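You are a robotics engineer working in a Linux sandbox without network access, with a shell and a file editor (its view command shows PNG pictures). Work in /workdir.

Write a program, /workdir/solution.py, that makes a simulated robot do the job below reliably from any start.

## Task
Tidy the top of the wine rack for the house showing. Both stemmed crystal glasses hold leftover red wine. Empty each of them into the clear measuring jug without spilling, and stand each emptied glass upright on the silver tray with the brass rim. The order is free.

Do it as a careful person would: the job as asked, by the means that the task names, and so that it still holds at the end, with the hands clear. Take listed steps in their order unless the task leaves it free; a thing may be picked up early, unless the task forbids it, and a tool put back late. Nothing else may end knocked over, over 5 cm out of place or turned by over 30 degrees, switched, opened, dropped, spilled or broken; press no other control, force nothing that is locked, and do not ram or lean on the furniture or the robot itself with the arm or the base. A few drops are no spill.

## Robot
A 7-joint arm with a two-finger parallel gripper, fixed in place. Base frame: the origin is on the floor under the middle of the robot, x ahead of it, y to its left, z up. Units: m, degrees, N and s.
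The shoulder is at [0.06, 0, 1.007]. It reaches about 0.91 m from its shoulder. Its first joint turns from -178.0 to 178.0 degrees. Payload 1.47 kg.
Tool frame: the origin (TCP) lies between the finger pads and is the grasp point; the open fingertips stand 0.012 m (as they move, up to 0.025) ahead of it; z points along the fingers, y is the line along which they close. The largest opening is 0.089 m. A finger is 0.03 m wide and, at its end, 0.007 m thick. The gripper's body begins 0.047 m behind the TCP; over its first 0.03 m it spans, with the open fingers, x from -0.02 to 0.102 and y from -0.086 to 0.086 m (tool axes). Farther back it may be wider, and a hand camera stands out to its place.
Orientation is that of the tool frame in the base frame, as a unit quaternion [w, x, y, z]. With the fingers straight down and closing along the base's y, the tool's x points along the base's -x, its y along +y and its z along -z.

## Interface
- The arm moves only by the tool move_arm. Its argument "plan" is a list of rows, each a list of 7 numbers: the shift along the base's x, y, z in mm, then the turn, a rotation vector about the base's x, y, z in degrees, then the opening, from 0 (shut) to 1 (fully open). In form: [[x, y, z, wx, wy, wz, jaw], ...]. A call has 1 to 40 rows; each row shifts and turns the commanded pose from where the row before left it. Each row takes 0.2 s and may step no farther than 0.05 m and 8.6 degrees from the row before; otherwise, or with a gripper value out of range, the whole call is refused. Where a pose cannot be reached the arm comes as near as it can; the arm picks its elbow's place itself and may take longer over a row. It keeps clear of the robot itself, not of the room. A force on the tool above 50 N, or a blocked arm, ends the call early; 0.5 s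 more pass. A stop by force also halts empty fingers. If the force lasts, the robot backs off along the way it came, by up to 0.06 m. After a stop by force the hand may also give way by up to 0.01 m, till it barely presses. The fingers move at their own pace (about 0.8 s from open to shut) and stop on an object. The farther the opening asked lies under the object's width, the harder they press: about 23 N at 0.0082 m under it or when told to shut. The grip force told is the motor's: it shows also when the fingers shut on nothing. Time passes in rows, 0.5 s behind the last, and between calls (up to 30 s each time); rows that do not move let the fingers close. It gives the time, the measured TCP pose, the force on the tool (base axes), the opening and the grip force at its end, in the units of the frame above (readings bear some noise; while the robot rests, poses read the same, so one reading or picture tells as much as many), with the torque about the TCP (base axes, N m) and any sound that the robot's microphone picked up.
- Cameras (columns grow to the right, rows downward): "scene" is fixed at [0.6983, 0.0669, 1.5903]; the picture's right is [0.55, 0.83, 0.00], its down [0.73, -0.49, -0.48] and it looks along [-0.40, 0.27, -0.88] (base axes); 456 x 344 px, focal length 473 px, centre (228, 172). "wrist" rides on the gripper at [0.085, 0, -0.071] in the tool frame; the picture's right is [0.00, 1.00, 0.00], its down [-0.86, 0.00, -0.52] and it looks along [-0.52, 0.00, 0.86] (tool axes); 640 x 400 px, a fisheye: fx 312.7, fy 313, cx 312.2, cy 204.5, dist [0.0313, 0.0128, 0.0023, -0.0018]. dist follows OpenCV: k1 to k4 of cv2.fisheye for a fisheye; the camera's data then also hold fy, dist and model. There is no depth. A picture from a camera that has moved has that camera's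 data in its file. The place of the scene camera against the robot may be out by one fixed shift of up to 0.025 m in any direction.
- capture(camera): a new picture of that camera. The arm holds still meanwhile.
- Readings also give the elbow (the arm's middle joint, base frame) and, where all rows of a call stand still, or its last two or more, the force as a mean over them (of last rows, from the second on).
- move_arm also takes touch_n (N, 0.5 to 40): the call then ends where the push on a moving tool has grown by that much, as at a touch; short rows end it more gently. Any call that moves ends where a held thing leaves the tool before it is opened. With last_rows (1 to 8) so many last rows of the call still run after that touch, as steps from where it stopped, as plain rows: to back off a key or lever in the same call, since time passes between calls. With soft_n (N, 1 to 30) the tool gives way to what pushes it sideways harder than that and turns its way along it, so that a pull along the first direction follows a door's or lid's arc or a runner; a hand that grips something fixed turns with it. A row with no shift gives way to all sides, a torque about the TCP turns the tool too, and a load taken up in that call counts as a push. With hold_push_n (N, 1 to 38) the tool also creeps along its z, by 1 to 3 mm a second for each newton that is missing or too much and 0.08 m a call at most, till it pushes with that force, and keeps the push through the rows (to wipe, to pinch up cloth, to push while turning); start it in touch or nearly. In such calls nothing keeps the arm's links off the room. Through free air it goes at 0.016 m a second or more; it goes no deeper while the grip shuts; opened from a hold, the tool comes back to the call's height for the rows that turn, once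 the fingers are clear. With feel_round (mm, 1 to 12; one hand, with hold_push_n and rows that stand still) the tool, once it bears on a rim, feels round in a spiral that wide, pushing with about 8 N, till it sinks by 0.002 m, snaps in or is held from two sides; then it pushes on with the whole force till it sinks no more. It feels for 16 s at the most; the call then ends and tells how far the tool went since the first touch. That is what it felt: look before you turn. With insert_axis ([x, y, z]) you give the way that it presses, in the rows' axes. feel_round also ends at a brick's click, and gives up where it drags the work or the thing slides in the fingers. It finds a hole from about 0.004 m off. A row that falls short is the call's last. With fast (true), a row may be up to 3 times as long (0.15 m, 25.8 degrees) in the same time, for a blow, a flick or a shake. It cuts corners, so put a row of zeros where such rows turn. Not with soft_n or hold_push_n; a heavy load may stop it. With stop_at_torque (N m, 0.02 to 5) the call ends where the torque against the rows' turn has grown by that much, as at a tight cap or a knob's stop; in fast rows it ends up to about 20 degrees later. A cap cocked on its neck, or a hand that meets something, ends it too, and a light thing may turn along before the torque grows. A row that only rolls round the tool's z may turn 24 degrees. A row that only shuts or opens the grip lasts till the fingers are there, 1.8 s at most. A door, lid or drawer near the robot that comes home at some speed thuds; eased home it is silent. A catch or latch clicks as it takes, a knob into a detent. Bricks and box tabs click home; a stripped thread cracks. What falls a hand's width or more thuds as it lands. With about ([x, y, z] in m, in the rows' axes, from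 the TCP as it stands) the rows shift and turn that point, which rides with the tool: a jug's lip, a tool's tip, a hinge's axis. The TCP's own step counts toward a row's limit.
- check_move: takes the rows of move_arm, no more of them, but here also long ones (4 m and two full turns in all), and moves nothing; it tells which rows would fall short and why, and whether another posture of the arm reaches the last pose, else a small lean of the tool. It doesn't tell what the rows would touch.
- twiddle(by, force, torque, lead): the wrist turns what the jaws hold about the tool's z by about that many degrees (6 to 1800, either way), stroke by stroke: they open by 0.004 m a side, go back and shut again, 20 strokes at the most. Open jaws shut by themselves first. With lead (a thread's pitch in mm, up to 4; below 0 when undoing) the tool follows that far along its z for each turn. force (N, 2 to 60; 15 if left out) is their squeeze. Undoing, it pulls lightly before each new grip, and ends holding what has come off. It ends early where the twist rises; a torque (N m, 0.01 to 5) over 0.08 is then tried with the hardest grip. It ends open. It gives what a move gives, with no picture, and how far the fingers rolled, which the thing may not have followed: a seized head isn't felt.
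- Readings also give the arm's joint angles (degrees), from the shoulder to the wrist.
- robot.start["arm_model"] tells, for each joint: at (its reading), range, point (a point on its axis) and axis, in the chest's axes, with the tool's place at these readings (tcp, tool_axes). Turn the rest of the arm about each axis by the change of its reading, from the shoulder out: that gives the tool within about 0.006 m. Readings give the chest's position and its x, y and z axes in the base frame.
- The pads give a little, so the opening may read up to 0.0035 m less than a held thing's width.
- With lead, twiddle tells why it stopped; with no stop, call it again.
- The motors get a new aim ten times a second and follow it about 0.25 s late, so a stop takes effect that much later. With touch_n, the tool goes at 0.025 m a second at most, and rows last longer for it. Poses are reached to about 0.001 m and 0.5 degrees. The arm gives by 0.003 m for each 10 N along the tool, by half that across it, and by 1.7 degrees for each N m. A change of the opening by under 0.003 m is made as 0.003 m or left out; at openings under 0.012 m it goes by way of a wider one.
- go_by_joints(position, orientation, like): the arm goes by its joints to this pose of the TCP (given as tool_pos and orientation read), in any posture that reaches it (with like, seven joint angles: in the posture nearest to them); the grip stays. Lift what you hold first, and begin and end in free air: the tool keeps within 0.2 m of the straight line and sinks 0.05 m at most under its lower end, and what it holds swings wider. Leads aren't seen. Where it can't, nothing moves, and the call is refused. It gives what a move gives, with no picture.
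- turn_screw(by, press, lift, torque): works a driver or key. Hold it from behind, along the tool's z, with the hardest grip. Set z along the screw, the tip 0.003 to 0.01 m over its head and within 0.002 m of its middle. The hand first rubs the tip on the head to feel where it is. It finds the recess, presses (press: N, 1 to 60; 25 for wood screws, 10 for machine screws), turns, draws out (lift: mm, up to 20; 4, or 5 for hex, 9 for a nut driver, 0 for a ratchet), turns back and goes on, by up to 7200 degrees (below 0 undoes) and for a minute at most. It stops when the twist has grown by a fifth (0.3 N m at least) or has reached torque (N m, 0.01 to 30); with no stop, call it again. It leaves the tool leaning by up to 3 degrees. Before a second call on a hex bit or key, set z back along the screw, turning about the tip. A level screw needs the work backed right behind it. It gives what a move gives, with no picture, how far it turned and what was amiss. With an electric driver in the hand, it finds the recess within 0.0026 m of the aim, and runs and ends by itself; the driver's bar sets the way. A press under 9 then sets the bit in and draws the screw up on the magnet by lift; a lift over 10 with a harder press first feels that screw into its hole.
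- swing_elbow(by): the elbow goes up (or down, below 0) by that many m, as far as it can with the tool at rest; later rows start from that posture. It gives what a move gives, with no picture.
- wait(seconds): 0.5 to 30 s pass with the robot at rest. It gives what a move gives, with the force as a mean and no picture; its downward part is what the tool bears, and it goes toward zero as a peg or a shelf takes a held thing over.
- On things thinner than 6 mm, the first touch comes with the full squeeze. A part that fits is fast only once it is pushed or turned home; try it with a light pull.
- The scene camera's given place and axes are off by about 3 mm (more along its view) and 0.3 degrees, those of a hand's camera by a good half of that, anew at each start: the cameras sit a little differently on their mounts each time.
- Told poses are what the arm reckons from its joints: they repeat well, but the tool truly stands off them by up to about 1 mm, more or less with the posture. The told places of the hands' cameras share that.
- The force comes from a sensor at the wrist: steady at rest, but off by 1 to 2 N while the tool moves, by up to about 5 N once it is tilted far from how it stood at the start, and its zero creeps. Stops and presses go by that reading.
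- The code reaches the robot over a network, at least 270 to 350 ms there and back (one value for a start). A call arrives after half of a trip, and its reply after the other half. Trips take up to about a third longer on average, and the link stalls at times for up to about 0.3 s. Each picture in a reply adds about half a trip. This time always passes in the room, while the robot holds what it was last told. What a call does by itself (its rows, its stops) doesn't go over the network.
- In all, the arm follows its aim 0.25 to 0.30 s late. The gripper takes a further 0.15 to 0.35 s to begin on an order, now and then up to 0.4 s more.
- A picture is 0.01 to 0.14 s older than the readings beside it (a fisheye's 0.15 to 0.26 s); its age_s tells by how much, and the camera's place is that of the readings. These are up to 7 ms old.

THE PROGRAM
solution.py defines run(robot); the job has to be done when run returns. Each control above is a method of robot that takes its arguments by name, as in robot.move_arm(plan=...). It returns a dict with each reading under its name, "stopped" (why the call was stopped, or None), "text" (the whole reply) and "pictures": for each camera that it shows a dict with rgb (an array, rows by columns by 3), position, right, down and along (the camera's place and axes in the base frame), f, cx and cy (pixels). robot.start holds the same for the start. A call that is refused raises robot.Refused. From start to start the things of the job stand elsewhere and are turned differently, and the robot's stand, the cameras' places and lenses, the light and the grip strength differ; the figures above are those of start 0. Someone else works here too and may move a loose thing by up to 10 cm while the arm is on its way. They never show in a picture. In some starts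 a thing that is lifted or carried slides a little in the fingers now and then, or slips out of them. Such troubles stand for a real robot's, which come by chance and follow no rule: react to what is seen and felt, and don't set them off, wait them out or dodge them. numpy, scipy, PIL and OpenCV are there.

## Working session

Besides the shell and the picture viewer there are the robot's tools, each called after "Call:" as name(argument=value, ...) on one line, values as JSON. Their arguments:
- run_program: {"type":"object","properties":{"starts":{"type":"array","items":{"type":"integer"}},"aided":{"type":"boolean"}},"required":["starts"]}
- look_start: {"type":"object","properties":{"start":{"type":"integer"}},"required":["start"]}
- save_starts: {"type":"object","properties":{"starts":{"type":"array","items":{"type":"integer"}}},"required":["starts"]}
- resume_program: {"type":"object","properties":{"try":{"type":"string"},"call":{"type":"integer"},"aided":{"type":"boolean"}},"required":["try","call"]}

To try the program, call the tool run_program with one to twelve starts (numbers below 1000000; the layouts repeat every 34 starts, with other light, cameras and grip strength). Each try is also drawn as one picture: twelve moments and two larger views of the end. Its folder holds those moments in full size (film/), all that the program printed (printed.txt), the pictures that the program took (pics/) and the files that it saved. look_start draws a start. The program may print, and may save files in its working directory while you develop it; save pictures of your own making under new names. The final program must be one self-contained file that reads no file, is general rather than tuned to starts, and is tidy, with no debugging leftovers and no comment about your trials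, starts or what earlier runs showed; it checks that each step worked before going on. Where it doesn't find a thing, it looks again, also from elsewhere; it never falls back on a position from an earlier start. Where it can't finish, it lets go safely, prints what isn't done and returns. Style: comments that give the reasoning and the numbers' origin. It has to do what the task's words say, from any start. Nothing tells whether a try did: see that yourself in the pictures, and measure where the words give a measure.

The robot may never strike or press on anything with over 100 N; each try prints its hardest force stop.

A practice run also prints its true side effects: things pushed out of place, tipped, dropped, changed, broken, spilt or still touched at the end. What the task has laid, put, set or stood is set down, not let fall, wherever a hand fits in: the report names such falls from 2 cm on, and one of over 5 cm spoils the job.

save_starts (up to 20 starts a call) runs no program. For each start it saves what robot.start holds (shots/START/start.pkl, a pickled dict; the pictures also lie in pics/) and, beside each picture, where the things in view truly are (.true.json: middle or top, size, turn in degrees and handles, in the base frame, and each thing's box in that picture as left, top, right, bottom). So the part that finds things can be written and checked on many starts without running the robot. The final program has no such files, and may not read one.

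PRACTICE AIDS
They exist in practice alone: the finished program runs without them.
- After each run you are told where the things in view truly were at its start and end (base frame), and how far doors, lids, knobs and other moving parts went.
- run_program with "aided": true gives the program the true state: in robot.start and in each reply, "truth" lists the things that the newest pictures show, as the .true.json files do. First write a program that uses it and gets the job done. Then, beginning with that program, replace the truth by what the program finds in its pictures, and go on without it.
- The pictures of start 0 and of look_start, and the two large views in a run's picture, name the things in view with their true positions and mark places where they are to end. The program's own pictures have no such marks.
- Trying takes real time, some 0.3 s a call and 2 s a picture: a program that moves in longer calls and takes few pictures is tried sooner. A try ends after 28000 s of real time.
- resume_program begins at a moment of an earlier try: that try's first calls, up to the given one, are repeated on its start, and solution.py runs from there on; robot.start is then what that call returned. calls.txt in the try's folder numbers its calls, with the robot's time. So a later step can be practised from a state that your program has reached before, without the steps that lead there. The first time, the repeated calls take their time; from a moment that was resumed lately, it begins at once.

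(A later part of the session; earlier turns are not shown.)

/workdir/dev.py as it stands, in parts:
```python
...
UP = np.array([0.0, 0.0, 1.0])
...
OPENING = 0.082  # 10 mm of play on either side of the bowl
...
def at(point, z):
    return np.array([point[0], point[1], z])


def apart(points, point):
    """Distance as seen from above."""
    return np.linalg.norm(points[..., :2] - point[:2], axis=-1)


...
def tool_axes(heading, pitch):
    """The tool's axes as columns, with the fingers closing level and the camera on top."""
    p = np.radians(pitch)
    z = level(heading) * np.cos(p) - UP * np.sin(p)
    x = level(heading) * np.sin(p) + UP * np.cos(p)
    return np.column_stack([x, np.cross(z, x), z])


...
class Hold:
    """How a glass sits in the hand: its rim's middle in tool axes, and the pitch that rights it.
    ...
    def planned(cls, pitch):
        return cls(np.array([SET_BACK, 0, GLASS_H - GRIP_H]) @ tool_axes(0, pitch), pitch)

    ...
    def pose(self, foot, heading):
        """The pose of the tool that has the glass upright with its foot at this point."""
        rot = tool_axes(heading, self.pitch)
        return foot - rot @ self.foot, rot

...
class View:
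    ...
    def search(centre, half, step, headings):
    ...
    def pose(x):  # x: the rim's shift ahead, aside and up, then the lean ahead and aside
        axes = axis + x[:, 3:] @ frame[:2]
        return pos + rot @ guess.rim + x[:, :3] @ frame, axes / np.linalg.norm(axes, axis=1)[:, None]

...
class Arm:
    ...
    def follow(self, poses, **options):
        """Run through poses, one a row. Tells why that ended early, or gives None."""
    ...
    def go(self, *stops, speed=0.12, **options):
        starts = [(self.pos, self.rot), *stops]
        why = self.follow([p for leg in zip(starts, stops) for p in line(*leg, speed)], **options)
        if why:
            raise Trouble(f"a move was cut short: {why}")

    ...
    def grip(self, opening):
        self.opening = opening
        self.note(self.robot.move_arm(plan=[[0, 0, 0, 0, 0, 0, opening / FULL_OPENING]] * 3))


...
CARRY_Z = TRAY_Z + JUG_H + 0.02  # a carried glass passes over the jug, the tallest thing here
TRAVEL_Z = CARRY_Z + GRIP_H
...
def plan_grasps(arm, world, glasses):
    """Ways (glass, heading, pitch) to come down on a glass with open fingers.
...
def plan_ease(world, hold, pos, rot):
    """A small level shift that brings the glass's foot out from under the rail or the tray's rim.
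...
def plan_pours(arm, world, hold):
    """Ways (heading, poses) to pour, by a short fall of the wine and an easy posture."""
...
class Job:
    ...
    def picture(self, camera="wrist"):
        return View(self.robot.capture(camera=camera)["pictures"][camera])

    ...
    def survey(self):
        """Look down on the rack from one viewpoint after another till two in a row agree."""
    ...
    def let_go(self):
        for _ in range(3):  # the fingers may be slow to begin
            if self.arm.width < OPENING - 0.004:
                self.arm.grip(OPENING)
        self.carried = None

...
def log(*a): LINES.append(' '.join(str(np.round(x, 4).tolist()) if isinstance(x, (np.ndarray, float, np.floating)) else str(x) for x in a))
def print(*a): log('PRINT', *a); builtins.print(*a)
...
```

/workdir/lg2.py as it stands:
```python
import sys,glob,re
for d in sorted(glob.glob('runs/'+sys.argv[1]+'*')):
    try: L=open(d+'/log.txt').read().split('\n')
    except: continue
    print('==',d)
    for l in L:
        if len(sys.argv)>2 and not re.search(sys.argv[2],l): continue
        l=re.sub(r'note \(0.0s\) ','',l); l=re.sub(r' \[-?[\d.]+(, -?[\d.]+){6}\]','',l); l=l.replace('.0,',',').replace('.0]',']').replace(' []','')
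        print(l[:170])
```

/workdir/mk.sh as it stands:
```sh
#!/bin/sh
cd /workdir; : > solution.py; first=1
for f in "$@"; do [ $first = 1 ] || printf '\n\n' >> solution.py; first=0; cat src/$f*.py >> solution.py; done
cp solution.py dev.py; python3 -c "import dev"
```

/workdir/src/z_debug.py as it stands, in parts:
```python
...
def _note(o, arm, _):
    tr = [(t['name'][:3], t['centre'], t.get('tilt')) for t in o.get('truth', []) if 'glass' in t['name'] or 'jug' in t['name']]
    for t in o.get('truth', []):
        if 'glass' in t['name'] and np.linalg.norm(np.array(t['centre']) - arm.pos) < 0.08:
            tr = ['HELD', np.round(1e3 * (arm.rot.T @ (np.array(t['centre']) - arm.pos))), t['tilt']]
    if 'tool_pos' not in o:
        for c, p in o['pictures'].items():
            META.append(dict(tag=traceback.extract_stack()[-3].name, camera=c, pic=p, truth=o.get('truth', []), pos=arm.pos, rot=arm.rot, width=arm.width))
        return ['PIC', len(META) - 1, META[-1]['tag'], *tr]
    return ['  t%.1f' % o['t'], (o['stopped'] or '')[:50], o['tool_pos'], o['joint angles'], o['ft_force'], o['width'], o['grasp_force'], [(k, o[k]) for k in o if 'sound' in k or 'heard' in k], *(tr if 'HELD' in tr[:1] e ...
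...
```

```bash
cd /workdir && python3 lg2.py 015_start11 | head -70; python3 lg2.py 014_start11 | sed -n 15,60p; cat runs/015_start11/calls.txt | head -40
```

```text
== runs/015_start11
  t0.0  [0.2929, 0.1301, 1.2069] [0, 0, 0] 0.0888 0.0
find_tray (1.4s) 0.2765 [0.362, 0.475, 0] 135.0
find_tray (1.2s) 0.32 [0.378, 0.472, 0] 135.0
find_rack (0.4s) 0.1375 [0.402, 0.45, 0] 135.0
find_rack (0.3s) 0.103 [0.408, 0.436, 0] 133.5
  t6.5  [0.3661, 0.2634, 1.1158] [-0.2, 0, -0.1] 0.0888 0.1
PIC 0 survey ('cry', [0.499, 0.194, 0.804], 0) ('mea', [0.612, 0.343, 0.807], 0) ('cry', [0.479, 0.281, 0.804], 0)
find_tray (0.4s) 0.3324 [0.376, 0.48, 0] 135.0
find_rack (0.3s) 0.1383 [0.412, 0.454, 0] 135.5
  t10.2  [0.5425, 0.1974, 1.0355] [-0.4, 0, 0] 0.0888 0.1
PIC 1 survey ('cry', [0.499, 0.194, 0.804], 0) ('mea', [0.612, 0.343, 0.807], 0) ('cry', [0.479, 0.281, 0.804], 0)
find_things (2.5s) [0.6179, 0.3528, 0.735] [224] [0.4964, 0.1952, 0.735] True [0.4746, 0.2821, 0.735] True
plan_grasps (0.1s) 64 [0.4964, 0.1952, 0.735] 109.0711 25
  t18.1  [0.5067, 0.1643, 0.9169] [-0.3, 0.2, -0.1] 0.0819 0.0
PIC 2 take ('cry', [0.499, 0.194, 0.804], 0) ('mea', [0.612, 0.343, 0.807], 0) ('cry', [0.479, 0.281, 0.804], 0)
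here_and_elsewhere (0.1s) jug_score 0.6557 0.5144
here_and_elsewhere (0.0s) glass_score 0.8739 0.436
here_and_elsewhere (0.0s) glass_score 0.8132 0.4066
changed (0.2s) False
  t20.6  [0.4977, 0.1877, 0.9079] [-0.3, 0.3, -0.2] 0.0819 0.0
  t25.3  [0.4984, 0.187, 0.8315] [-0.2, 0.1, -0.1] 0.0819 0.1 HELD [-22, 3, 17] 0
PIC 3 take HELD [-22, 3, 17] 0
fit_hold (1.0s) 1.4928 rim [1.8, -0.2, -0.8] dh -2.0 dpitch 0.1
  t29.5  [0.4979, 0.1867, 0.832] [0, 0.5, 0.5] 0.0571 27.6 HELD [-21, 1, 18] 1
plan_ease (0.0s) [0, 0.01, 0]
  t34.1  [0.4975, 0.1982, 0.8717] [-0.7, 0.3, -1.6] 0.0571 27.3 HELD [-22, 1, 18] 1
PIC 4 look_at_glass HELD [-22, 1, 18] 1
fit_hold (0.8s) 1.6094 rim [-0.1, -2.5, 0.3] dh 0.2 dpitch 0.0
  t38.8  [0.4976, 0.1987, 1.002] [-0.5, 0.1, -1.7] 0.0571 27.5 HELD [-21, 1, 18] 1
PIC 5 look_at_glass HELD [-22, 1, 19] 1
fit_hold (1.0s) 1.7803 rim [-0.6, -2.6, 0.5] dh 0.8 dpitch 0.2
wine_left (0.0s) True
plan_pours (0.5s) 3 72.2913
  t45.7  [0.5193, 0.3532, 1.0058] [-0.9, 0.2, -1.4] 0.0556 17.4 HELD [-18, -0, 12] 29
PIC 6 look_at_glass HELD [-18, -0, 12] 28
fit_hold (0.9s) 1.3662 rim [5.2, -0.6, -4.9] dh -6.2 dpitch 6.6
here_and_elsewhere (0.1s) jug_score 1.1681 0.5013
  t54.5  [0.5761, 0.3474, 0.9713] [-0.5, 0.4, -1] 0.0556 16.4 HELD [-19, -0, 12] 119
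  t59.3 stopped in row 20: the held thing left the tool; t [0.5191, 0.3543, 1.002] [-1.9, -0.3, 0.9] 0.05 0.4 HELD [-37, 3, 61] 22
PIC 7 look_at_glass ('cry', [0.466, 0.418, 0.799], 90) ('mea', [0.612, 0.343, 0.807], 0) ('cry', [0.479, 0.281, 0.804], 0)
fit_hold (0.8s) 0.802 rim [-34.3, -5.5, 8.3] dh 34.3 dpitch 6.2
PRINT Starting the step afresh: the glass is no longer in the hand
  t62.8  [0.5192, 0.3547, 1.0017] [-0.9, 0.1, 0.2] 0.0817 0.0
  t65.8  [0.3772, 0.267, 1.1162] [-0.4, -0.1, 0.3] 0.0817 0.0
PIC 8 survey ('cry', [0.472, 0.386, 0.77], 90) ('mea', [0.612, 0.343, 0.807], 0) ('cry', [0.479, 0.281, 0.804], 0)
find_tray (0.2s) 0.3254 [0.376, 0.48, 0] 135.0
find_rack (0.2s) 0.1517 [0.414, 0.454, 0] 135.5
  t69.2  [0.5443, 0.1986, 1.0359] [-0.4, 0, 0.5] 0.0817 0.1
PIC 9 survey ('cry', [0.472, 0.386, 0.77], 90) ('mea', [0.612, 0.343, 0.807], 0) ('cry', [0.479, 0.281, 0.804], 0)
find_things (1.7s) [0.6183, 0.353, 0.735] [224] [0.4741, 0.2823, 0.735] True
  t74.2  [0.3197, 0.2968, 1.0759] [-0.3, 0, 0.4] 0.0817 0.0
PIC 10 survey ('cry', [0.472, 0.386, 0.77], 90) ('mea', [0.612, 0.343, 0.807], 0) ('cry', [0.479, 0.281, 0.804], 0)
find_things (1.2s) [0.6184, 0.3529, 0.735] [224] [0.4768, 0.2831, 0.735] True
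  t78.2  [0.4358, 0.1719, 1.0659] [-0.7, -0.3, 0.4] 0.0817 0.0
PIC 11 survey ('cry', [0.472, 0.386, 0.77], 90) ('mea', [0.612, 0.343, 0.807], 0) ('cry', [0.479, 0.281, 0.804], 0)
find_things (1.3s) [0.6183, 0.353, 0.735] [92, 96, 124, 224, 228] [0.4775, 0.2827, 0.735] True
  t81.8  [0.4903, 0.305, 1.0961] [-0.4, -0.2, 0.4] 0.0817 0.0
PIC 12 survey ('cry', [0.472, 0.386, 0.77], 90) ('mea', [0.612, 0.343, 0.807], 0) ('cry', [0.479, 0.281, 0.804], 0)
find_things (1.3s) [0.6183, 0.3536, 0.735] [224] [0.4763, 0.2832, 0.735] True
find_things (3.1s) [0.6182, 0.3533, 0.735] [224] [0.4763, 0.2832, 0.735] True
plan_grasps (0.1s) 29 [0.4763, 0.2832, 0.735] 64.2048 25
  t91.3  [0.4611, 0.2526, 0.9166] [-0.7, 0, 0.7] 0.0817 0.1
PIC 13 take ('cry', [0.472, 0.386, 0.77], 90) ('mea', [0.612, 0.343, 0.807], 0) ('cry', [0.479, 0.281, 0.804], 0)
here_and_elsewhere (0.1s) jug_score 0.6929 0.4959
here_and_elsewhere (0.1s) glass_score 0.7864 0.3782
changed (0.1s) False
  t93.8  [0.4739, 0.2789, 0.9074] [-0.7, -0.2, 0.4] 0.0817 0.1
  t98.5  [0.4731, 0.2781, 0.8318] [-0.8, -0.1, 0.4] 0.0817 0.1 HELD [-23, 4, 16] 0
PIC 14 take HELD [-23, 4, 16] 0
  t19.6  [0.5063, 0.1633, 0.9176] [-0.6, 0.3, -0.1] 0.0819 0.0
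PIC 2 take ('cry', [0.499, 0.194, 0.804], 0) ('mea', [0.612, 0.343, 0.807], 0) ('cry', [0.479, 0.281, 0.804], 0)
here_and_elsewhere (0.1s) jug_score 0.6573 0.539
here_and_elsewhere (0.0s) glass_score 0.8875 0.4003
here_and_elsewhere (0.1s) glass_score 0.8142 0.3863
changed (0.2s) False
  t22.1  [0.4972, 0.189, 0.9068] [-0.5, 0.1, 0.1] 0.0819 0.0
  t26.8  [0.4979, 0.1887, 0.8321] [-0.4, -0.2, -0.1] 0.0819 0.0 HELD [-24, 3, 16] 0
PIC 3 take HELD [-24, 3, 16] 0
fit_hold (1.2s) 1.5308 rim [0.4, -0.2, -2.3] dh -1.3 dpitch 0.4
  t31.2  [0.4981, 0.1887, 0.8324] [0, -0.4, 0.2] 0.0575 27.3 HELD [-23, 1, 16] 1
plan_ease (0.0s) [0, 0.01, 0]
  t35.6  [0.4966, 0.2, 0.8719] [-0.5, 0, -1.7] 0.0575 27.7 HELD [-23, 1, 16] 2
PIC 4 look_at_glass HELD [-23, 1, 16] 2
fit_hold (1.0s) 1.5863 rim [0.3, -2.7, 0.6] dh 0.0 dpitch -0.6
  t40.5  [0.4968, 0.1992, 1.0015] [-0.5, 0.2, -1.6] 0.0575 27.2 HELD [-22, 1, 17] 2
PIC 5 look_at_glass HELD [-22, 1, 17] 2
fit_hold (1.0s) 1.7711 rim [0, -2.8, 0.9] dh 0.4 dpitch 0.0
wine_left (0.0s) True
plan_pours (0.6s) 3 72.2913
  t47.6  [0.5194, 0.3539, 1.0061] [-0.8, 0.1, -1.8] 0.0575 26.9 HELD [-23, 1, 16] 24
PIC 6 look_at_glass HELD [-23, 1, 16] 24
fit_hold (1.1s) 1.679 rim [0.2, -1.8, 0.4] dh -0.0 dpitch -0.5
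here_and_elsewhere (0.1s) jug_score 1.0947 0.5303
  t55.5  [0.5565, 0.352, 0.9496] [-0.6, 0.2, -1.3] 0.0575 27.2 HELD [-23, 1, 16] 66
  t62.6  [0.581, 0.3505, 0.9637] [-0.8, 0, -0.7] 0.0575 27.0 HELD [-23, 2, 16] 114
  t70.5  [0.519, 0.3538, 1.0016] [-0.7, 0.2, -0.9] 0.0512 5.5 HELD [-14, 2, 14] 7
PIC 7 look_at_glass HELD [-14, 3, 15] 7
fit_hold (1.1s) 1.6817 rim [10.4, -2.4, 6.2] dh -7.2 dpitch -2.0
wine_left (0.0s) False
find_tray (0.4s) 0.1005 [0.374, 0.48, 0] 135.5
plan_places (0.1s) 19 [0.2927, 0.4828, 0.74] 104.2535
  t80.1  [0.2963, 0.4688, 0.87] [-0.6, 0, -1] 0.0512 4.9 HELD [-13, 2, 15] 7
  t85.4 stopped in row 24: the held thing left the tool; t [0.2967, 0.4698, 0.8248] [0, 0.1, 0.3] 0.0496 1.2 HELD [-10, 0, 18] 1
  t87.5  [0.2965, 0.4698, 0.8246] [-0.2, 0.5, 0.7] 0.0817 0.0 HELD [-10, 0, 17] 0
  t91.4  [0.2969, 0.4696, 1.002] [-0.6, 0.4, 0.4] 0.0817 0.1
  t94.6  [0.3781, 0.2668, 1.1161] [-0.2, -0.1, 0.4] 0.0817 0.0
PIC 8 survey ('cry', [0.294, 0.481, 0.808], 0) ('mea', [0.612, 0.343, 0.807], 0) ('cry', [0.479, 0.281, 0.804], 0)
find_tray (0.5s) 0.3286 [0.374, 0.48, 0] 135.0
find_rack (0.3s) 0.1512 [0.414, 0.454, 0] 135.5
  t98.4  [0.5441, 0.198, 1.036] [-0.6, -0.1, 0.5] 0.0817 0.1
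PIC 9 survey ('cry', [0.294, 0.481, 0.808], 0) ('mea', [0.612, 0.343, 0.807], 0) ('cry', [0.479, 0.281, 0.804], 0)
find_things (2.3s) [0.618, 0.3536, 0.735] [224] [0.4744, 0.2819, 0.735] True [0.2905, 0.4815, 0.74] False
plan_grasps (0.1s) 30 [0.4744, 0.2819, 0.735] 64.2049 25
  t106.0  [0.46, 0.2519, 0.9175] [-0.8, -0.1, 0.3] 0.0817 0.0
PIC 10 take ('cry', [0.294, 0.481, 0.808], 0) ('mea', [0.612, 0.343, 0.807], 0) ('cry', [0.479, 0.281, 0.804], 0)
1 6.5 s go_by_joints
2 6.9 s capture
3 10.2 s go_by_joints
4 10.6 s capture
5 13.8 s check_move
6 18.1 s move_arm
7 18.5 s capture
8 20.6 s move_arm
9 25.3 s move_arm
10 25.7 s capture
11 29.5 s move_arm
12 34.1 s move_arm
13 34.4 s capture
14 38.8 s move_arm
15 39.1 s capture
16 41.2 s check_move
17 45.7 s move_arm
18 46.1 s capture
19 54.5 s move_arm
20 59.3 s move_arm
21 59.7 s capture
22 62.8 s move_arm
23 65.8 s go_by_joints
24 66.2 s capture
25 69.2 s go_by_joints
26 69.6 s capture
27 74.2 s go_by_joints
28 74.5 s capture
29 78.2 s go_by_joints
30 78.6 s capture
31 81.8 s go_by_joints
32 82.1 s capture
33 87.2 s check_move
34 91.3 s move_arm
35 91.6 s capture
36 93.8 s move_arm
37 98.5 s move_arm
38 98.9 s capture
39 102.3 s move_arm
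40 106.4 s move_arm
```

```bash
cd /workdir && cat > src/y_exp.py <<'EOF'
CFGS = [(0.097, 0.050, 0.050), (0.097, 0.050, 0.0535), (0.100, 0.050, 0.050), (0.097, 0.053, 0.053), (0.100, 0.0535, 0.0535)]
def run(robot):
    global GRIP_H
    job = Job(robot); job.survey(); arm, world = job.arm, job.world
    note = arm.note; T = {}
    def n2(o):
        if o.get('truth'): T['t'] = o['truth']
        return note(o)
    arm.note = n2
    glass, heading, pitch = plan_grasps(arm, world, world.glasses)[0]
    world.glasses.remove(glass); foot = glass.foot
    def true_glass(near):
        g = min((t for t in T['t'] if 'glass' in t['name']), key=lambda t: np.linalg.norm(np.array(t['centre']) - near))
        return np.array(g['centre']), g['tilt']
    pos, rot = Hold.planned(pitch).pose(foot, heading)
    arm.opening = OPENING
    arm.go((at(pos, TRAVEL_Z), rot))
    k0 = int(abs(arm.robot.start['tool_pos'][0]) * 1e4) % len(CFGS)
    for cycle in range(15):
        h, ask, ask2 = CFGS[(cycle + k0) % len(CFGS)]
        GRIP_H = h; hold = Hold.planned(pitch)
        c, tilt = true_glass(foot + 0.07 * UP)
        if tilt > 10: log('CFG fell'); break
        foot = at(c, foot[2]); log('CFG', h, ask, ask2)
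        pos, rot = hold.pose(foot, heading)
        arm.go((pos + 0.075 * UP, rot)); arm.go((pos, rot), speed=0.08)
        arm.grip(ask)
        shift = plan_ease(world, hold, pos, rot)
        try:
            arm.go((pos + 0.004 * UP, rot), (pos + shift + 0.005 * UP, rot), (pos + shift + 0.04 * UP, rot), speed=0.03, touch_n=8)
            top = (at(pos + shift, TRAVEL_Z), rot)
            arm.go(top, speed=0.1)
            c, _ = true_glass(arm.pos)
            if abs(arm.pos[2] - c[2] - (h - 0.069)) < 0.009:
                ph, poses = plan_pours(arm, world, hold)[0]
                r = tool_axes(ph, pitch); upright = at(poses[0][0], TRAVEL_Z), r
                arm.opening = ask2
                arm.go(upright, poses[0])
                for k in range(3):
                    if arm.width < 0.0565: break
                    arm.follow(poses + poses[-1:] * 4)
                    arm.follow(poses[::-2] + poses[:1])
                arm.go(upright, top)
        except Trouble as e: log('PRINT', e)
        try: arm.go((pos + shift + 0.04 * UP, rot))
        except Trouble as e: log('PRINT', e)
        arm.follow([(pos + shift + hh * UP, rot) for hh in np.arange(0.038, -0.03, -0.002)], touch_n=3)
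        job.let_go(); foot = foot + shift
        arm.go((arm.pos + 0.09 * UP, rot))
EOF
./mk.sh a_ b_ c_ d_ e_ f_ y_ z_ && echo ok
```

```text
ok
```

Call:
run_program(starts=[11,3,2,1,22,6,19,0], aided=true)

```text
start 11: the program ran to its end; ended at 934 s after 238 calls; force stops 0; side effects: none; picture: runs/016_start11/film.png
truly, at the start (base frame, m): crystal wine glass middle [0.499, 0.194, 0.804], turned 135.0 degrees; measuring jug middle [0.612, 0.343, 0.807], turned -135.0 degrees; brass-rimmed tray top [0.378, 0.477, 0.74], turned 135.0 degrees; crystal wine glass middle [0.479, 0.281, 0.804], turned 152.0 degrees
truly, at the end (base frame, m): crystal wine glass middle [0.541, 0.242, 0.804], turned 138.0 degrees; measuring jug middle [0.612, 0.343, 0.807], turned -135.0 degrees; brass-rimmed tray top [0.378, 0.477, 0.74], turned 135.0 degrees; crystal wine glass middle [0.479, 0.281, 0.804], turned 152.0 degrees; brass-rimmed tray middle [0.378, 0.477, 0.75], turned 135.0 degrees

start 3: the program crashed; ended at 247 s after 62 calls; force stops 0; side effects: crystal glass tipped; crystal glass is still touched; picture: runs/016_start3/film.png
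truly, at the start (base frame, m): crystal wine glass middle [0.57, 0.194, 0.804], turned 135.0 degrees; measuring jug middle [0.683, 0.343, 0.807], turned -135.0 degrees; brass-rimmed tray top [0.441, 0.499, 0.74], turned -46.0 degrees; crystal wine glass middle [0.551, 0.281, 0.804], turned 152.0 degrees
truly, at the end (base frame, m): crystal wine glass middle [0.635, 0.394, 0.935], turned 59.0 degrees; measuring jug middle [0.683, 0.343, 0.807], turned -135.0 degrees; brass-rimmed tray top [0.441, 0.499, 0.74], turned -46.0 degrees; crystal wine glass middle [0.551, 0.281, 0.804], turned 152.0 degrees; brass-rimmed tray middle [0.441, 0.499, 0.75], turned -46.0 degrees
Traceback (most recent call last):
  File "solution.py", line 1087, in run
    try: _run(robot)
         ~~~~^^^^^^^
  File "solution.py", line 1037, in run
    arm.follow(poses[::-2] + poses[:1])
    ~~~~~~~~~~^^^^^^^^^^^^^^^^^^^^^^^^^
  File "solution.py", line 484, in follow
    reply = self.note(self.robot.move_arm(plan=self.rows(part), **options))
                      ~~~~~~~~~~~~~~~~~~~^^^^^^^^^^^^^^^^^^^^^^^^^^^^^^^^^
Refused: row 1 steps farther than a row can; nothing moved

start 2: the program ran to its end; ended at 903 s after 236 calls; force stops 0; side effects: none; picture: runs/016_start2/film.png
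truly, at the start (base frame, m): crystal wine glass middle [0.47, 0.152, 0.804], turned 135.0 degrees; measuring jug middle [0.584, 0.301, 0.807], turned -135.0 degrees; brass-rimmed tray top [0.35, 0.435, 0.74], turned 135.0 degrees; crystal wine glass middle [0.451, 0.239, 0.804], turned 152.0 degrees
truly, at the end (base frame, m): crystal wine glass middle [0.471, 0.173, 0.804], turned 131.0 degrees; measuring jug middle [0.584, 0.301, 0.807], turned -135.0 degrees; brass-rimmed tray top [0.35, 0.435, 0.74], turned 135.0 degrees; crystal wine glass middle [0.451, 0.239, 0.804], turned 152.0 degrees; brass-rimmed tray middle [0.35, 0.435, 0.75], turned 135.0 degrees

start 1: the program ran to its end; ended at 248 s after 65 calls; force stops 0; side effects: crystal glass tipped; crystal glass tipped; crystal glass was dropped, not set down; crystal glass was dropped, not set down; picture: runs/016_start1/film.png
truly, at the start (base frame, m): crystal wine glass middle [0.516, 0.153, 0.804], turned 135.0 degrees; measuring jug middle [0.57, 0.314, 0.807], turned -135.0 degrees; brass-rimmed tray top [0.337, 0.448, 0.74], turned 135.0 degrees; crystal wine glass middle [0.438, 0.252, 0.804], turned 152.0 degrees
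truly, at the end (base frame, m): crystal wine glass middle [0.329, 0.367, 0.77], turned 71.0 degrees; measuring jug middle [0.576, 0.313, 0.807], turned -135.0 degrees; brass-rimmed tray top [0.337, 0.449, 0.74], turned 135.0 degrees; crystal wine glass middle [0.385, 0.427, 0.77], turned -115.0 degrees; brass-rimmed tray middle [0.337, 0.449, 0.75], turned 135.0 degrees

start 22: the program crashed; ended at 645 s after 167 calls; force stops 0; side effects: crystal glass tipped; crystal glass is still touched; picture: runs/016_start22/film.png
truly, at the start (base frame, m): crystal wine glass middle [0.568, 0.221, 0.804], turned -134.0 degrees; measuring jug middle [0.661, 0.379, 0.807], turned -135.0 degrees; brass-rimmed tray top [0.428, 0.513, 0.74], turned 135.0 degrees; crystal wine glass middle [0.529, 0.317, 0.804], turned 152.0 degrees
truly, at the end (base frame, m): crystal wine glass middle [0.612, 0.422, 0.944], turned -168.0 degrees; measuring jug middle [0.661, 0.379, 0.807], turned -135.0 degrees; brass-rimmed tray top [0.428, 0.513, 0.74], turned 135.0 degrees; crystal wine glass middle [0.529, 0.317, 0.804], turned 152.0 degrees; brass-rimmed tray middle [0.428, 0.513, 0.75], turned 135.0 degrees
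Traceback (most recent call last):
  File "solution.py", line 1087, in run
    try: _run(robot)
         ~~~~^^^^^^^
  File "solution.py", line 1037, in run
    arm.follow(poses[::-2] + poses[:1])
    ~~~~~~~~~~^^^^^^^^^^^^^^^^^^^^^^^^^
  File "solution.py", line 484, in follow
    reply = self.note(self.robot.move_arm(plan=self.rows(part), **options))
                      ~~~~~~~~~~~~~~~~~~~^^^^^^^^^^^^^^^^^^^^^^^^^^^^^^^^^
Refused: row 1 steps farther than a row can; nothing moved

start 6: the program ran to its end; ended at 887 s after 232 calls; force stops 0; side effects: none; picture: runs/016_start6/film.png
truly, at the start (base frame, m): crystal wine glass middle [0.497, 0.125, 0.804], turned 135.0 degrees; measuring jug middle [0.611, 0.274, 0.807], turned -135.0 degrees; brass-rimmed tray top [0.377, 0.408, 0.74], turned 135.0 degrees; crystal wine glass middle [0.478, 0.212, 0.804], turned 152.0 degrees
truly, at the end (base frame, m): crystal wine glass middle [0.537, 0.168, 0.804], turned 101.0 degrees; measuring jug middle [0.61, 0.273, 0.807], turned -139.0 degrees; brass-rimmed tray top [0.377, 0.408, 0.74], turned 135.0 degrees; crystal wine glass middle [0.473, 0.219, 0.804], turned 142.0 degrees; brass-rimmed tray middle [0.377, 0.408, 0.75], turned 135.0 degrees; screw cap middle [0.369, 0.199, 0.55], turned 135.0 degrees

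start 19: the program ran to its end; ended at 1020 s after 260 calls; force stops 0; side effects: none; picture: runs/016_start19/film.png
truly, at the start (base frame, m): crystal wine glass middle [0.491, 0.132, 0.804], turned 135.0 degrees; measuring jug middle [0.604, 0.28, 0.807], turned -135.0 degrees; brass-rimmed tray top [0.371, 0.414, 0.74], turned 135.0 degrees; crystal wine glass middle [0.472, 0.218, 0.804], turned 152.0 degrees
truly, at the end (base frame, m): crystal wine glass middle [0.518, 0.167, 0.804], turned 142.0 degrees; measuring jug middle [0.604, 0.28, 0.807], turned -135.0 degrees; brass-rimmed tray top [0.371, 0.414, 0.74], turned 135.0 degrees; crystal wine glass middle [0.472, 0.219, 0.804], turned 152.0 degrees; brass-rimmed tray middle [0.371, 0.414, 0.75], turned 135.0 degrees

start 0: the program crashed; ended at 44 s after 13 calls; force stops 0; side effects: crystal glass tipped; crystal glass is still touched; picture: runs/016_start0/film.png
truly, at the start (base frame, m): crystal wine glass middle [0.461, 0.232, 0.804], turned 135.0 degrees; measuring jug middle [0.581, 0.373, 0.807], turned -47.0 degrees; brass-rimmed tray top [0.341, 0.515, 0.74], turned 135.0 degrees; crystal wine glass middle [0.442, 0.319, 0.804], turned 152.0 degrees
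truly, at the end (base frame, m): crystal wine glass middle [0.503, 0.406, 0.945], turned 70.0 degrees; measuring jug middle [0.581, 0.373, 0.807], turned -47.0 degrees; brass-rimmed tray top [0.341, 0.515, 0.74], turned 135.0 degrees; crystal wine glass middle [0.442, 0.319, 0.804], turned 152.0 degrees; brass-rimmed tray middle [0.341, 0.515, 0.75], turned 135.0 degrees
Traceback (most recent call last):
  File "solution.py", line 1087, in run
    try: _run(robot)
         ~~~~^^^^^^^
  File "solution.py", line 1037, in run
    arm.follow(poses[::-2] + poses[:1])
    ~~~~~~~~~~^^^^^^^^^^^^^^^^^^^^^^^^^
  File "solution.py", line 484, in follow
    reply = self.note(self.robot.move_arm(plan=self.rows(part), **options))
                      ~~~~~~~~~~~~~~~~~~~^^^^^^^^^^^^^^^^^^^^^^^^^^^^^^^^^
Refused: row 1 steps farther than a row can; nothing moved
```

```bash
cd /workdir && cat > lg4.py <<'EOF'
import sys,glob,re,numpy as np
for d in sorted(glob.glob('runs/'+sys.argv[1]+'*')):
    try: L=open(d+'/log.txt').read().split('\n')
    except: continue
    o=d[5:]; ref=None; last=None
    for l in L:
        if l.startswith('PRINT') and 'Both' not in l: o+=' <<'+l[-32:]+'>>'
        if l.startswith('CFG'): o+='\n  '+l[4:].replace('0.','.')
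        m=re.search(r' t([\d.]+) (.*?)\[.*\] ([\d.]+) ([\d.]+) \[.*\] HELD (\[.*\]) (\d+)',l)
        if not m: continue
        t,w,f=map(float,(m.group(1),m.group(3),m.group(4))); c=np.array(eval(m.group(5))); tilt=int(m.group(6))
        if w>0.07: ref=None; continue
        up=np.array([.906,0,-.423]); fw=np.array([.423,0,.906])
        if ref is None: ref=c; t0=t; o+=' w%d f%d:'%(w*1e4,f); last=c; k=0; lw=w; continue
        k+=1
        if np.linalg.norm(c-last)>2.3 or abs(w-lw)>0.0005: o+=' [c%d u%d f%d w%d %dN t%d%s]'%(k,round((c-ref)@up),round((c-ref)@fw),w*1e4,f,tilt,' STOP' if 'left' in m.group(2) else ''); last=c; lw=w
    print(o)
EOF
python3 lg4.py 016; python3 lg2.py 016_start0 | tail -22 | head -10;  python3 lg2.py 016_start3 | tail -16 | head -4; python3 lg2.py 016_start22 | tail -16 | head -4
```

```text
016_start0
  .097 .05 .05 w580 f22: [c3 u2 f0 w569 20N t25] [c4 u13 f17 w504 1N t76 STOP]
016_start1
  .1 .05 .05 w588 f21: [c7 u6 f2 w570 17N t25]
  .097 .053 .053 w577 f10: [c1 u2 f0 w570 8N t3] [c3 u3 f-2 w562 8N t26]
  .1 .0535 .0535 w585 f13: [c4 u5 f3 w573 7N t113] [c9 u5 f5 w570 7N t22]
  .097 .05 .05 w581 f19: [c4 u1 f0 w573 16N t116]
  fell
016_start11
  .1 .0535 .0535 w584 f15: [c6 u3 f4 w580 14N t114] [c12 u4 f3 w571 12N t0]
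  .097 .05 .05 w575 f27: [c3 u7 f0 w556 16N t25]
  .097 .05 .0535 w575 f26: [c5 u6 f3 w565 11N t22] [c11 u8 f0 w556 8N t4]
  .1 .05 .05 w588 f27: [c6 u4 f2 w575 24N t114] [c7 u10 f4 w556 16N t23]
  .097 .053 .053 w580 f16: [c2 u2 f1 w571 14N t1] [c3 u7 f0 w552 10N t26]
  .1 .0535 .0535 w588 f16: [c9 u8 f2 w565 11N t24]
  .097 .05 .05 w575 f27: [c1 u-5 f-7 w588 27N t7] [c5 u-2 f-2 w584 27N t30] [c10 u1 f0 w571 26N t6]
  .097 .05 .0535 w580 f28: [c5 u3 f1 w567 10N t25] [c8 u7 f7 w556 8N t112] [c11 u7 f6 w544 4N t4] [c12 u10 f5 w527 0N t6]
  .1 .05 .05 w584 f22: [c6 u4 f0 w567 25N t114]
  .097 .053 .053 w580 f16: [c4 u0 f1 w575 15N t114] [c10 u8 f-1 w552 9N t5]
  .1 .0535 .0535 w584 f16: [c5 u6 f1 w565 11N t24]
  .097 .05 .05 w575 f27: [c4 u4 f1 w561 23N t114]
  .097 .05 .0535 w575 f27: [c8 u3 f5 w571 13N t113]
  .1 .05 .05 w588 f23: [c1 u1 f-56 w588 23N t0] [c3 u3 f-55 w575 26N t25] [c4 u7 f-54 w565 23N t115] [c6 u9 f-53 w556 17N t116] [c7 u17 f-50 w512 5N t14] [c10 u12 f5 w496 0N t0]
  .097 .053 .053 w575 f16: [c4 u4 f2 w565 13N t113] [c7 u8 f5 w536 5N t24 STOP] [c8 u8 f4 w531 5N t2] [c10 u28 f59 w512 0N t0]
016_start19
  .097 .053 .053 w583 f13: [c4 u1 f10 w580 12N t111]
  .1 .0535 .0535 w595 f16: [c1 u1 f-61 w595 16N t0]
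  .097 .05 .05 w583 f24: [c1 u1 f-70 w583 24N t0] [c12 u1 f0 w583 24N t0]
  .097 .05 .0535 w583 f23: [c1 u0 f-71 w583 22N t1] [c9 u0 f-68 w583 13N t25] [c12 u0 f-1 w583 13N t0]
  .1 .05 .05 w592 f24: [c1 u0 f-69 w592 24N t0] [c12 u-1 f0 w592 23N t0]
  .097 .053 .053 w583 f13: [c1 u0 f-67 w583 13N t0] [c12 u0 f0 w583 13N t0]
  .1 .0535 .0535 w595 f16: [c1 u0 f-66 w595 15N t0] [c12 u0 f0 w595 16N t0]
  .097 .05 .05 w583 f25: [c1 u0 f-65 w583 25N t1] [c12 u0 f1 w583 24N t0]
  .097 .05 .0535 w588 f27: [c1 u0 f-65 w588 27N t1] [c9 u0 f-65 w583 14N t25] [c12 u0 f0 w583 14N t0]
  .1 .05 .05 w595 f24: [c1 u0 f-64 w595 24N t0] [c12 u0 f0 w595 24N t0]
  .097 .053 .053 w588 f15: [c1 u1 f-64 w588 15N t0] [c12 u2 f1 w583 14N t0]
  .1 .0535 .0535 w592 f16: [c12 u0 f64 w592 15N t0]
  .097 .05 .05 w583 f22: [c1 u1 f-62 w583 22N t1] [c12 u0 f-1 w583 22N t0]
  .097 .05 .0535 w583 f22: [c1 u0 f-61 w583 22N t0] [c12 u1 f0 w583 13N t0]
  .1 .05 .05 w595 f25:
016_start2
  .097 .05 .05 w580 f21: [c4 u0 f0 w575 16N t115] [c5 u6 f2 w559 13N t24]
  .097 .05 .0535 w580 f22: [c3 u2 f-1 w568 9N t26]
  .1 .05 .05 w589 f24: [c3 u-1 f-2 w584 24N t28]
  .097 .053 .053 w580 f13: [c10 u2 f-1 w573 11N t1]
  .1 .0535 .0535 w589 f15: [c7 u2 f1 w584 13N t19] [c8 u2 f4 w584 13N t109] [c12 u0 f1 w584 13N t5]
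  .097 .05 .05 w575 f19: [c7 u7 f0 w557 14N t25] [c10 u7 f70 w557 14N t0]
  .097 .05 .0535 w580 f22: [c7 u4 f1 w568 8N t23] [c12 u5 f71 w564 7N t0]
  .1 .05 .05 w589 f22: [c5 u0 f1 w584 21N t19]
  .097 .053 .053 w580 f12: [c1 u0 f-65 w580 12N t1] [c9 u0 f-65 w575 12N t25] [c12 u0 f1 w575 12N t0]
  .1 .0535 .0535 w589 f13: [c1 u-1 f-67 w589 13N t1] [c3 u-2 f-68 w589 14N t25] [c9 u0 f-65 w580 11N t24] [c10 u4 f-66 w568 8N t2] [c12 u4 f3 w568 8N t0]
  .097 .05 .05 w580 f22: [c1 u-8 f-2 w589 24N t3] [c3 u-10 f0 w589 24N t6]
  .097 .05 .0535 w580 f21: [c3 u2 f-4 w575 10N t26] [c11 u4 f-4 w568 7N t5]
  .1 .05 .05 w589 f28: [c1 u-12 f-3 w589 27N t0]
  .097 .053 .053 w580 f13: [c5 u3 f0 w568 10N t23] [c7 u7 f2 w547 6N t23] [c9 u9 f3 w536 3N t5] [c10 u9 f1 w529 0N t7]
  .1 .0535 .0535 w591 f16: [c1 u-4 f-2 w600 15N t1] [c3 u-5 f-3 w591 16N t24] [c4 u-7 f-1 w589 15N t114] [c10 u-4 f0 w589 15N t3]
016_start22
  .097 .053 .053 w577 f12:
  .1 .0535 .0535 w585 f13: [c2 u4 f-1 w572 10N t2] [c9 u8 f4 w556 6N t23]
  .097 .05 .05 w580 f21: [c2 u7 f-1 w551 13N t4] [c3 u9 f-1 w533 10N t27] [c6 u16 f-5 w491 1N t4 STOP]
  .097 .05 .0535 w577 f22: [c1 u-7 f-7 w588 25N t9]
  .1 .05 .05 w585 f24: [c6 u2 f0 w577 23N t115] [c7 u3 f1 w577 23N t24] [c8 u9 f3 w559 15N t115]
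  .097 .053 .053 w577 f13: [c4 u3 f3 w567 12N t114] [c7 u7 f6 w556 9N t22] [c9 u7 f2 w556 8N t2]
  .1 .0535 .0535 w585 f14: [c3 u5 f-1 w572 10N t27] [c9 u8 f2 w564 8N t23]
  .097 .05 .05 w572 f21: [c3 u7 f0 w556 16N t26]
  .097 .05 .0535 w577 f21: [c6 u6 f3 w564 9N t112] [c7 u7 f3 w556 6N t24] [c8 u6 f1 w551 5N t8] [c10 u9 f1 w533 5N t9]
  .1 .05 .05 w585 f27: [c7 u3 f3 w577 25N t24] [c10 u7 f1 w559 15N t1] [c11 u11 f1 w536 9N t6] [c12 u17 f-3 w499 0N t3 STOP]
  .097 .053 .053 w572 f10: [c4 u14 f23 w536 1N t75 STOP]
016_start3
  .097 .05 .0535 w580 f25: [c2 u1 f0 w572 22N t1] [c3 u4 f0 w564 10N t26] [c4 u4 f1 w559 11N t4] [c6 u7 f0 w556 6N t8]
  .1 .05 .05 w585 f25: [c6 u3 f0 w577 23N t115] [c9 u16 f12 w451 0N t22 STOP] [c10 u11 f10 w504 1N t12] [c12 u31 f5 w499 0N t8]
  .097 .053 .053 w585 f15: [c2 u3 f1 w577 13N t1]
  .1 .0535 .0535 w593 f15: [c3 u2 f1 w588 14N t25] [c5 u2 f4 w580 14N t23] [c8 u18 f28 w541 1N t65 STOP]
016_start6
  .097 .05 .05 w588 f22: [c8 u1 f3 w570 24N t115] [c9 u6 f4 w556 15N t25]
  .097 .05 .0535 w577 f27:
  .1 .05 .05 w584 f27: [c5 u5 f0 w570 24N t24] [c8 u7 f1 w560 16N t115] [c9 u11 f3 w556 14N t25]
  .097 .053 .053 w577 f13: [c1 u-9 f-4 w592 16N t5]
  .1 .0535 .0535 w584 f13: [c5 u2 f0 w577 12N t23] [c6 u9 f2 w556 7N t113]
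  .097 .05 .05 w577 f27: [c9 u5 f3 w560 16N t23] [c10 u8 f2 w556 15N t2]
  .097 .05 .0535 w581 f28:
  .1 .05 .05 w584 f27: [c6 u9 f1 w556 16N t115] [c7 u14 f7 w504 1N t56 STOP] [c10 u30 f6 w497 0N t6]
  .097 .053 .053 w577 f13: [c4 u2 f1 w570 13N t115] [c9 u7 f2 w556 9N t22]
  .1 .0535 .0535 w581 f13: [c2 u4 f0 w567 10N t4] [c3 u7 f-2 w560 8N t28]
  .097 .05 .05 w577 f27: [c1 u3 f0 w567 24N t2] [c3 u8 f0 w553 17N t27] [c4 u10 f2 w525 8N t7] [c5 u-45 f26 w563 16N t10 STOP] <<ded pose is now the measured one>>
  .097 .05 .0535 w584 f22: [c1 u3 f-40 w584 22N t7] [c4 u5 f-41 w581 14N t118] [c7 u7 f-40 w570 13N t23] [c10 u7 f-38 w563 11N t5]
  .1 .05 .05 w588 f22: [c4 u1 f2 w581 26N t113] [c9 u6 f3 w567 23N t24] [c12 u9 f3 w560 16N t1]
  .097 .053 .053 w577 f13: [c5 u4 f0 w563 10N t25]
  .1 .0535 .0535 w584 f16: [c1 u-5 f-7 w592 15N t1] [c7 u-6 f-5 w588 15N t24]
  t34.1  [0.4625, 0.229, 1.0021] [0.1, 0, -2] 0.058 22.5 HELD [-23, -0, 17] 1
plan_pours (0.6s) 4 66.8369
  t39.2  [0.4695, 0.3902, 1.0062] [0.1, 0, -2] 0.0569 20.0 HELD [-21, 0, 16] 25
  t43.9 stopped in row 20: the held thing left the tool; t [0.5154, 0.3839, 0.9583] [0.2, -0.1, -1.8] 0.0504 1.2 HELD [-4, 8, 27] 76
Traceback (most recent call last):
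  File "solution.py", line 1087, in run
    try: _run(robot)
         ~~~~^^^^^^^
  File "solution.py", line 1037, in run
    arm.follow(poses[::-2] + poses[:1])
  File "solution.py", line 1037, in run
    arm.follow(poses[::-2] + poses[:1])
  File "solution.py", line 1037, in run
    arm.follow(poses[::-2] + poses[:1])
```

```bash
cd /workdir && python3 lg2.py 016_start1 | sed -n '/start1$/,/start11/p' | tail -22
```

```text
  t190.8  [0.4339, 0.2529, 0.9217] [0.3, -0.3, 0.2] 0.0818 0.0
CFG 0.097 0.05 0.05
  t192.2  [0.4372, 0.2603, 0.9067] [0.4, -0.4, 0.3] 0.0818 0.1
  t195.0  [0.4376, 0.2602, 0.832] [0.6, -0.6, 0.2] 0.0818 0.0 HELD [-24, -1, 16] 0
  t197.1  [0.4374, 0.2601, 0.8321] [-0.1, -0.4, 0.9] 0.0581 19.8 HELD [-24, -0, 16] 0
plan_ease (0.1s) [0, 0.01, 0]
  t201.6  [0.437, 0.2708, 0.8721] [0.2, 0, -1] 0.0581 19.8 HELD [-25, -0, 14] 2
  t204.9  [0.4376, 0.2693, 1.0019] [0.2, -0.4, -1.3] 0.0581 19.3 HELD [-24, 0, 14] 2
plan_pours (0.5s) 4 72.3453
  t209.1  [0.4794, 0.3288, 1.006] [0.2, -0.4, -1.3] 0.0577 19.1 HELD [-24, 1, 15] 25
  t215.9  [0.5417, 0.3255, 0.9648] [0.8, -0.3, -1.5] 0.0573 16.0 HELD [-23, 1, 15] 116
  t219.6  [0.4796, 0.3297, 1.005] [0.3, -0.3, -1.4] 0.0573 15.4 HELD [-22, 0, 15] 25
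  t225.9 stopped in row 28: the held thing left the tool; t [0.5425, 0.3251, 0.9652] [0.7, 0.1, 0.2] 0.0496 0.1
  t229.6  [0.4793, 0.3288, 1.0053] [0.4, 0.1, 0.1] 0.0496 0.1
  t233.3  [0.4379, 0.2703, 1.0026] [0.1, -0.1, 0.2] 0.0496 0.1
  t236.2  [0.4364, 0.2704, 0.8722] [0.5, -0.2, 0.2] 0.0496 0.1
  t243.9  [0.437, 0.2702, 0.8036] [0.3, -0.3, -0.4] 0.0496 0.0
  t246.0  [0.4369, 0.2701, 0.8035] [-0.2, -0.7, -0.3] 0.0818 0.1
  t248.3  [0.4366, 0.2698, 0.8937] [0.3, -0.2, 0] 0.0818 0.1
CFG fell

== runs/016_start11
```

```bash
cd /workdir
cat > src/y_exp.py <<'EOF'
CFGS = [(0.104, 0.050), (0.107, 0.050), (0.110, 0.050)]
PITCH = None
def run(robot):
    global GRIP_H
    job = Job(robot); job.survey(); arm, world = job.arm, job.world
    note = arm.note; T = {}
    def n2(o):
        if o.get('truth'): T['t'] = o['truth']
        return note(o)
    arm.note = n2
    def true_glass(near):
        g = min((t for t in T['t'] if 'glass' in t['name']), key=lambda t: np.linalg.norm(np.array(t['centre']) - near))
        return np.array(g['centre']), g['tilt']
    k0 = int(abs(arm.robot.start['tool_pos'][0]) * 1e4) % len(CFGS)
    glass = None
    for cycle in range(21):
        if glass is None:
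            if not world.glasses: return
            glass, heading, pitch = plan_grasps(arm, world, world.glasses)[0]
            world.glasses.remove(glass); foot = glass.foot
            pos, rot = Hold.planned(pitch).pose(foot, heading)
            arm.opening = OPENING
            arm.go((at(arm.pos, TRAVEL_Z + .02), arm.rot), (at(pos, TRAVEL_Z + .02), rot), (pos + 0.09 * UP, rot))
            job.picture()
        h, ask = CFGS[(cycle + k0) % len(CFGS)]
        GRIP_H = h; hold = Hold.planned(pitch); TZ = CARRY_Z + h
        c, tilt = true_glass(foot + 0.07 * UP)
        if tilt > 10 or apart(c, foot) > 0.03: log('CFG fell'); glass = None; continue
        foot = at(c, foot[2]); log('CFG', h, ask)
        pos, rot = hold.pose(foot, heading)
        arm.go((pos + 0.075 * UP, rot)); arm.go((pos, rot), speed=0.08)
        arm.grip(ask)
        shift = plan_ease(world, hold, pos, rot) if cycle == 0 else np.zeros(3)
        top = (at(pos + shift, TZ), rot)
        try:
            arm.go((pos + 0.004 * UP, rot), (pos + shift + 0.005 * UP, rot), (pos + shift + 0.04 * UP, rot), speed=0.03, touch_n=8)
            arm.go(top, speed=0.1)
            c, _ = true_glass(arm.pos)
            if abs(arm.pos[2] - c[2] - (h - 0.069)) < 0.012:
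                ph, poses = plan_pours(arm, world, hold)[0]
                r = tool_axes(ph, pitch); upright = at(poses[0][0], TZ), r
                arm.go(upright, poses[0])
                try:
                    for k in range(2):
                        if arm.width < 0.0565 or arm.follow(poses + poses[-1:] * 4): break
                        if arm.follow(poses[::-2] + poses[:1]): break
                finally: arm.go(upright, top)
        except Trouble as e: log('PRINT', e)
        if arm.force > 1.5 or arm.width > 0.052:
            try: arm.go((pos + shift + 0.055 * UP, rot))
            except Trouble as e: log('PRINT', e)
            arm.follow([(pos + shift + hh * UP, rot) for hh in np.arange(0.053, -0.025, -0.002)], touch_n=3)
        else: log('PRINT LOST')
        job.let_go(); foot = foot + shift
        arm.go((at(arm.pos, max(arm.pos[2], pos[2] + 0.09)), rot))
EOF
python3 - <<'EOF'
import re
s=open('/workdir/src/z_debug.py').read()
s=s.replace("""    for t in o.get('truth', []):
        if 'glass' in t['name'] and np.linalg.norm(np.array(t['centre']) - arm.pos) < 0.08:""","""    for t in sorted(o.get('truth', []), key=lambda t: -apart(np.array(t['centre']), arm.pos) if 'centre' in t else 0):
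        if 'glass' in t['name'] and np.linalg.norm(np.array(t['centre']) - arm.pos) < 0.09:""")
open('/workdir/src/z_debug.py','w').write(s)
EOF
./mk.sh a_ b_ c_ d_ e_ f_ y_ z_ && echo ok
```

```text
ok
```

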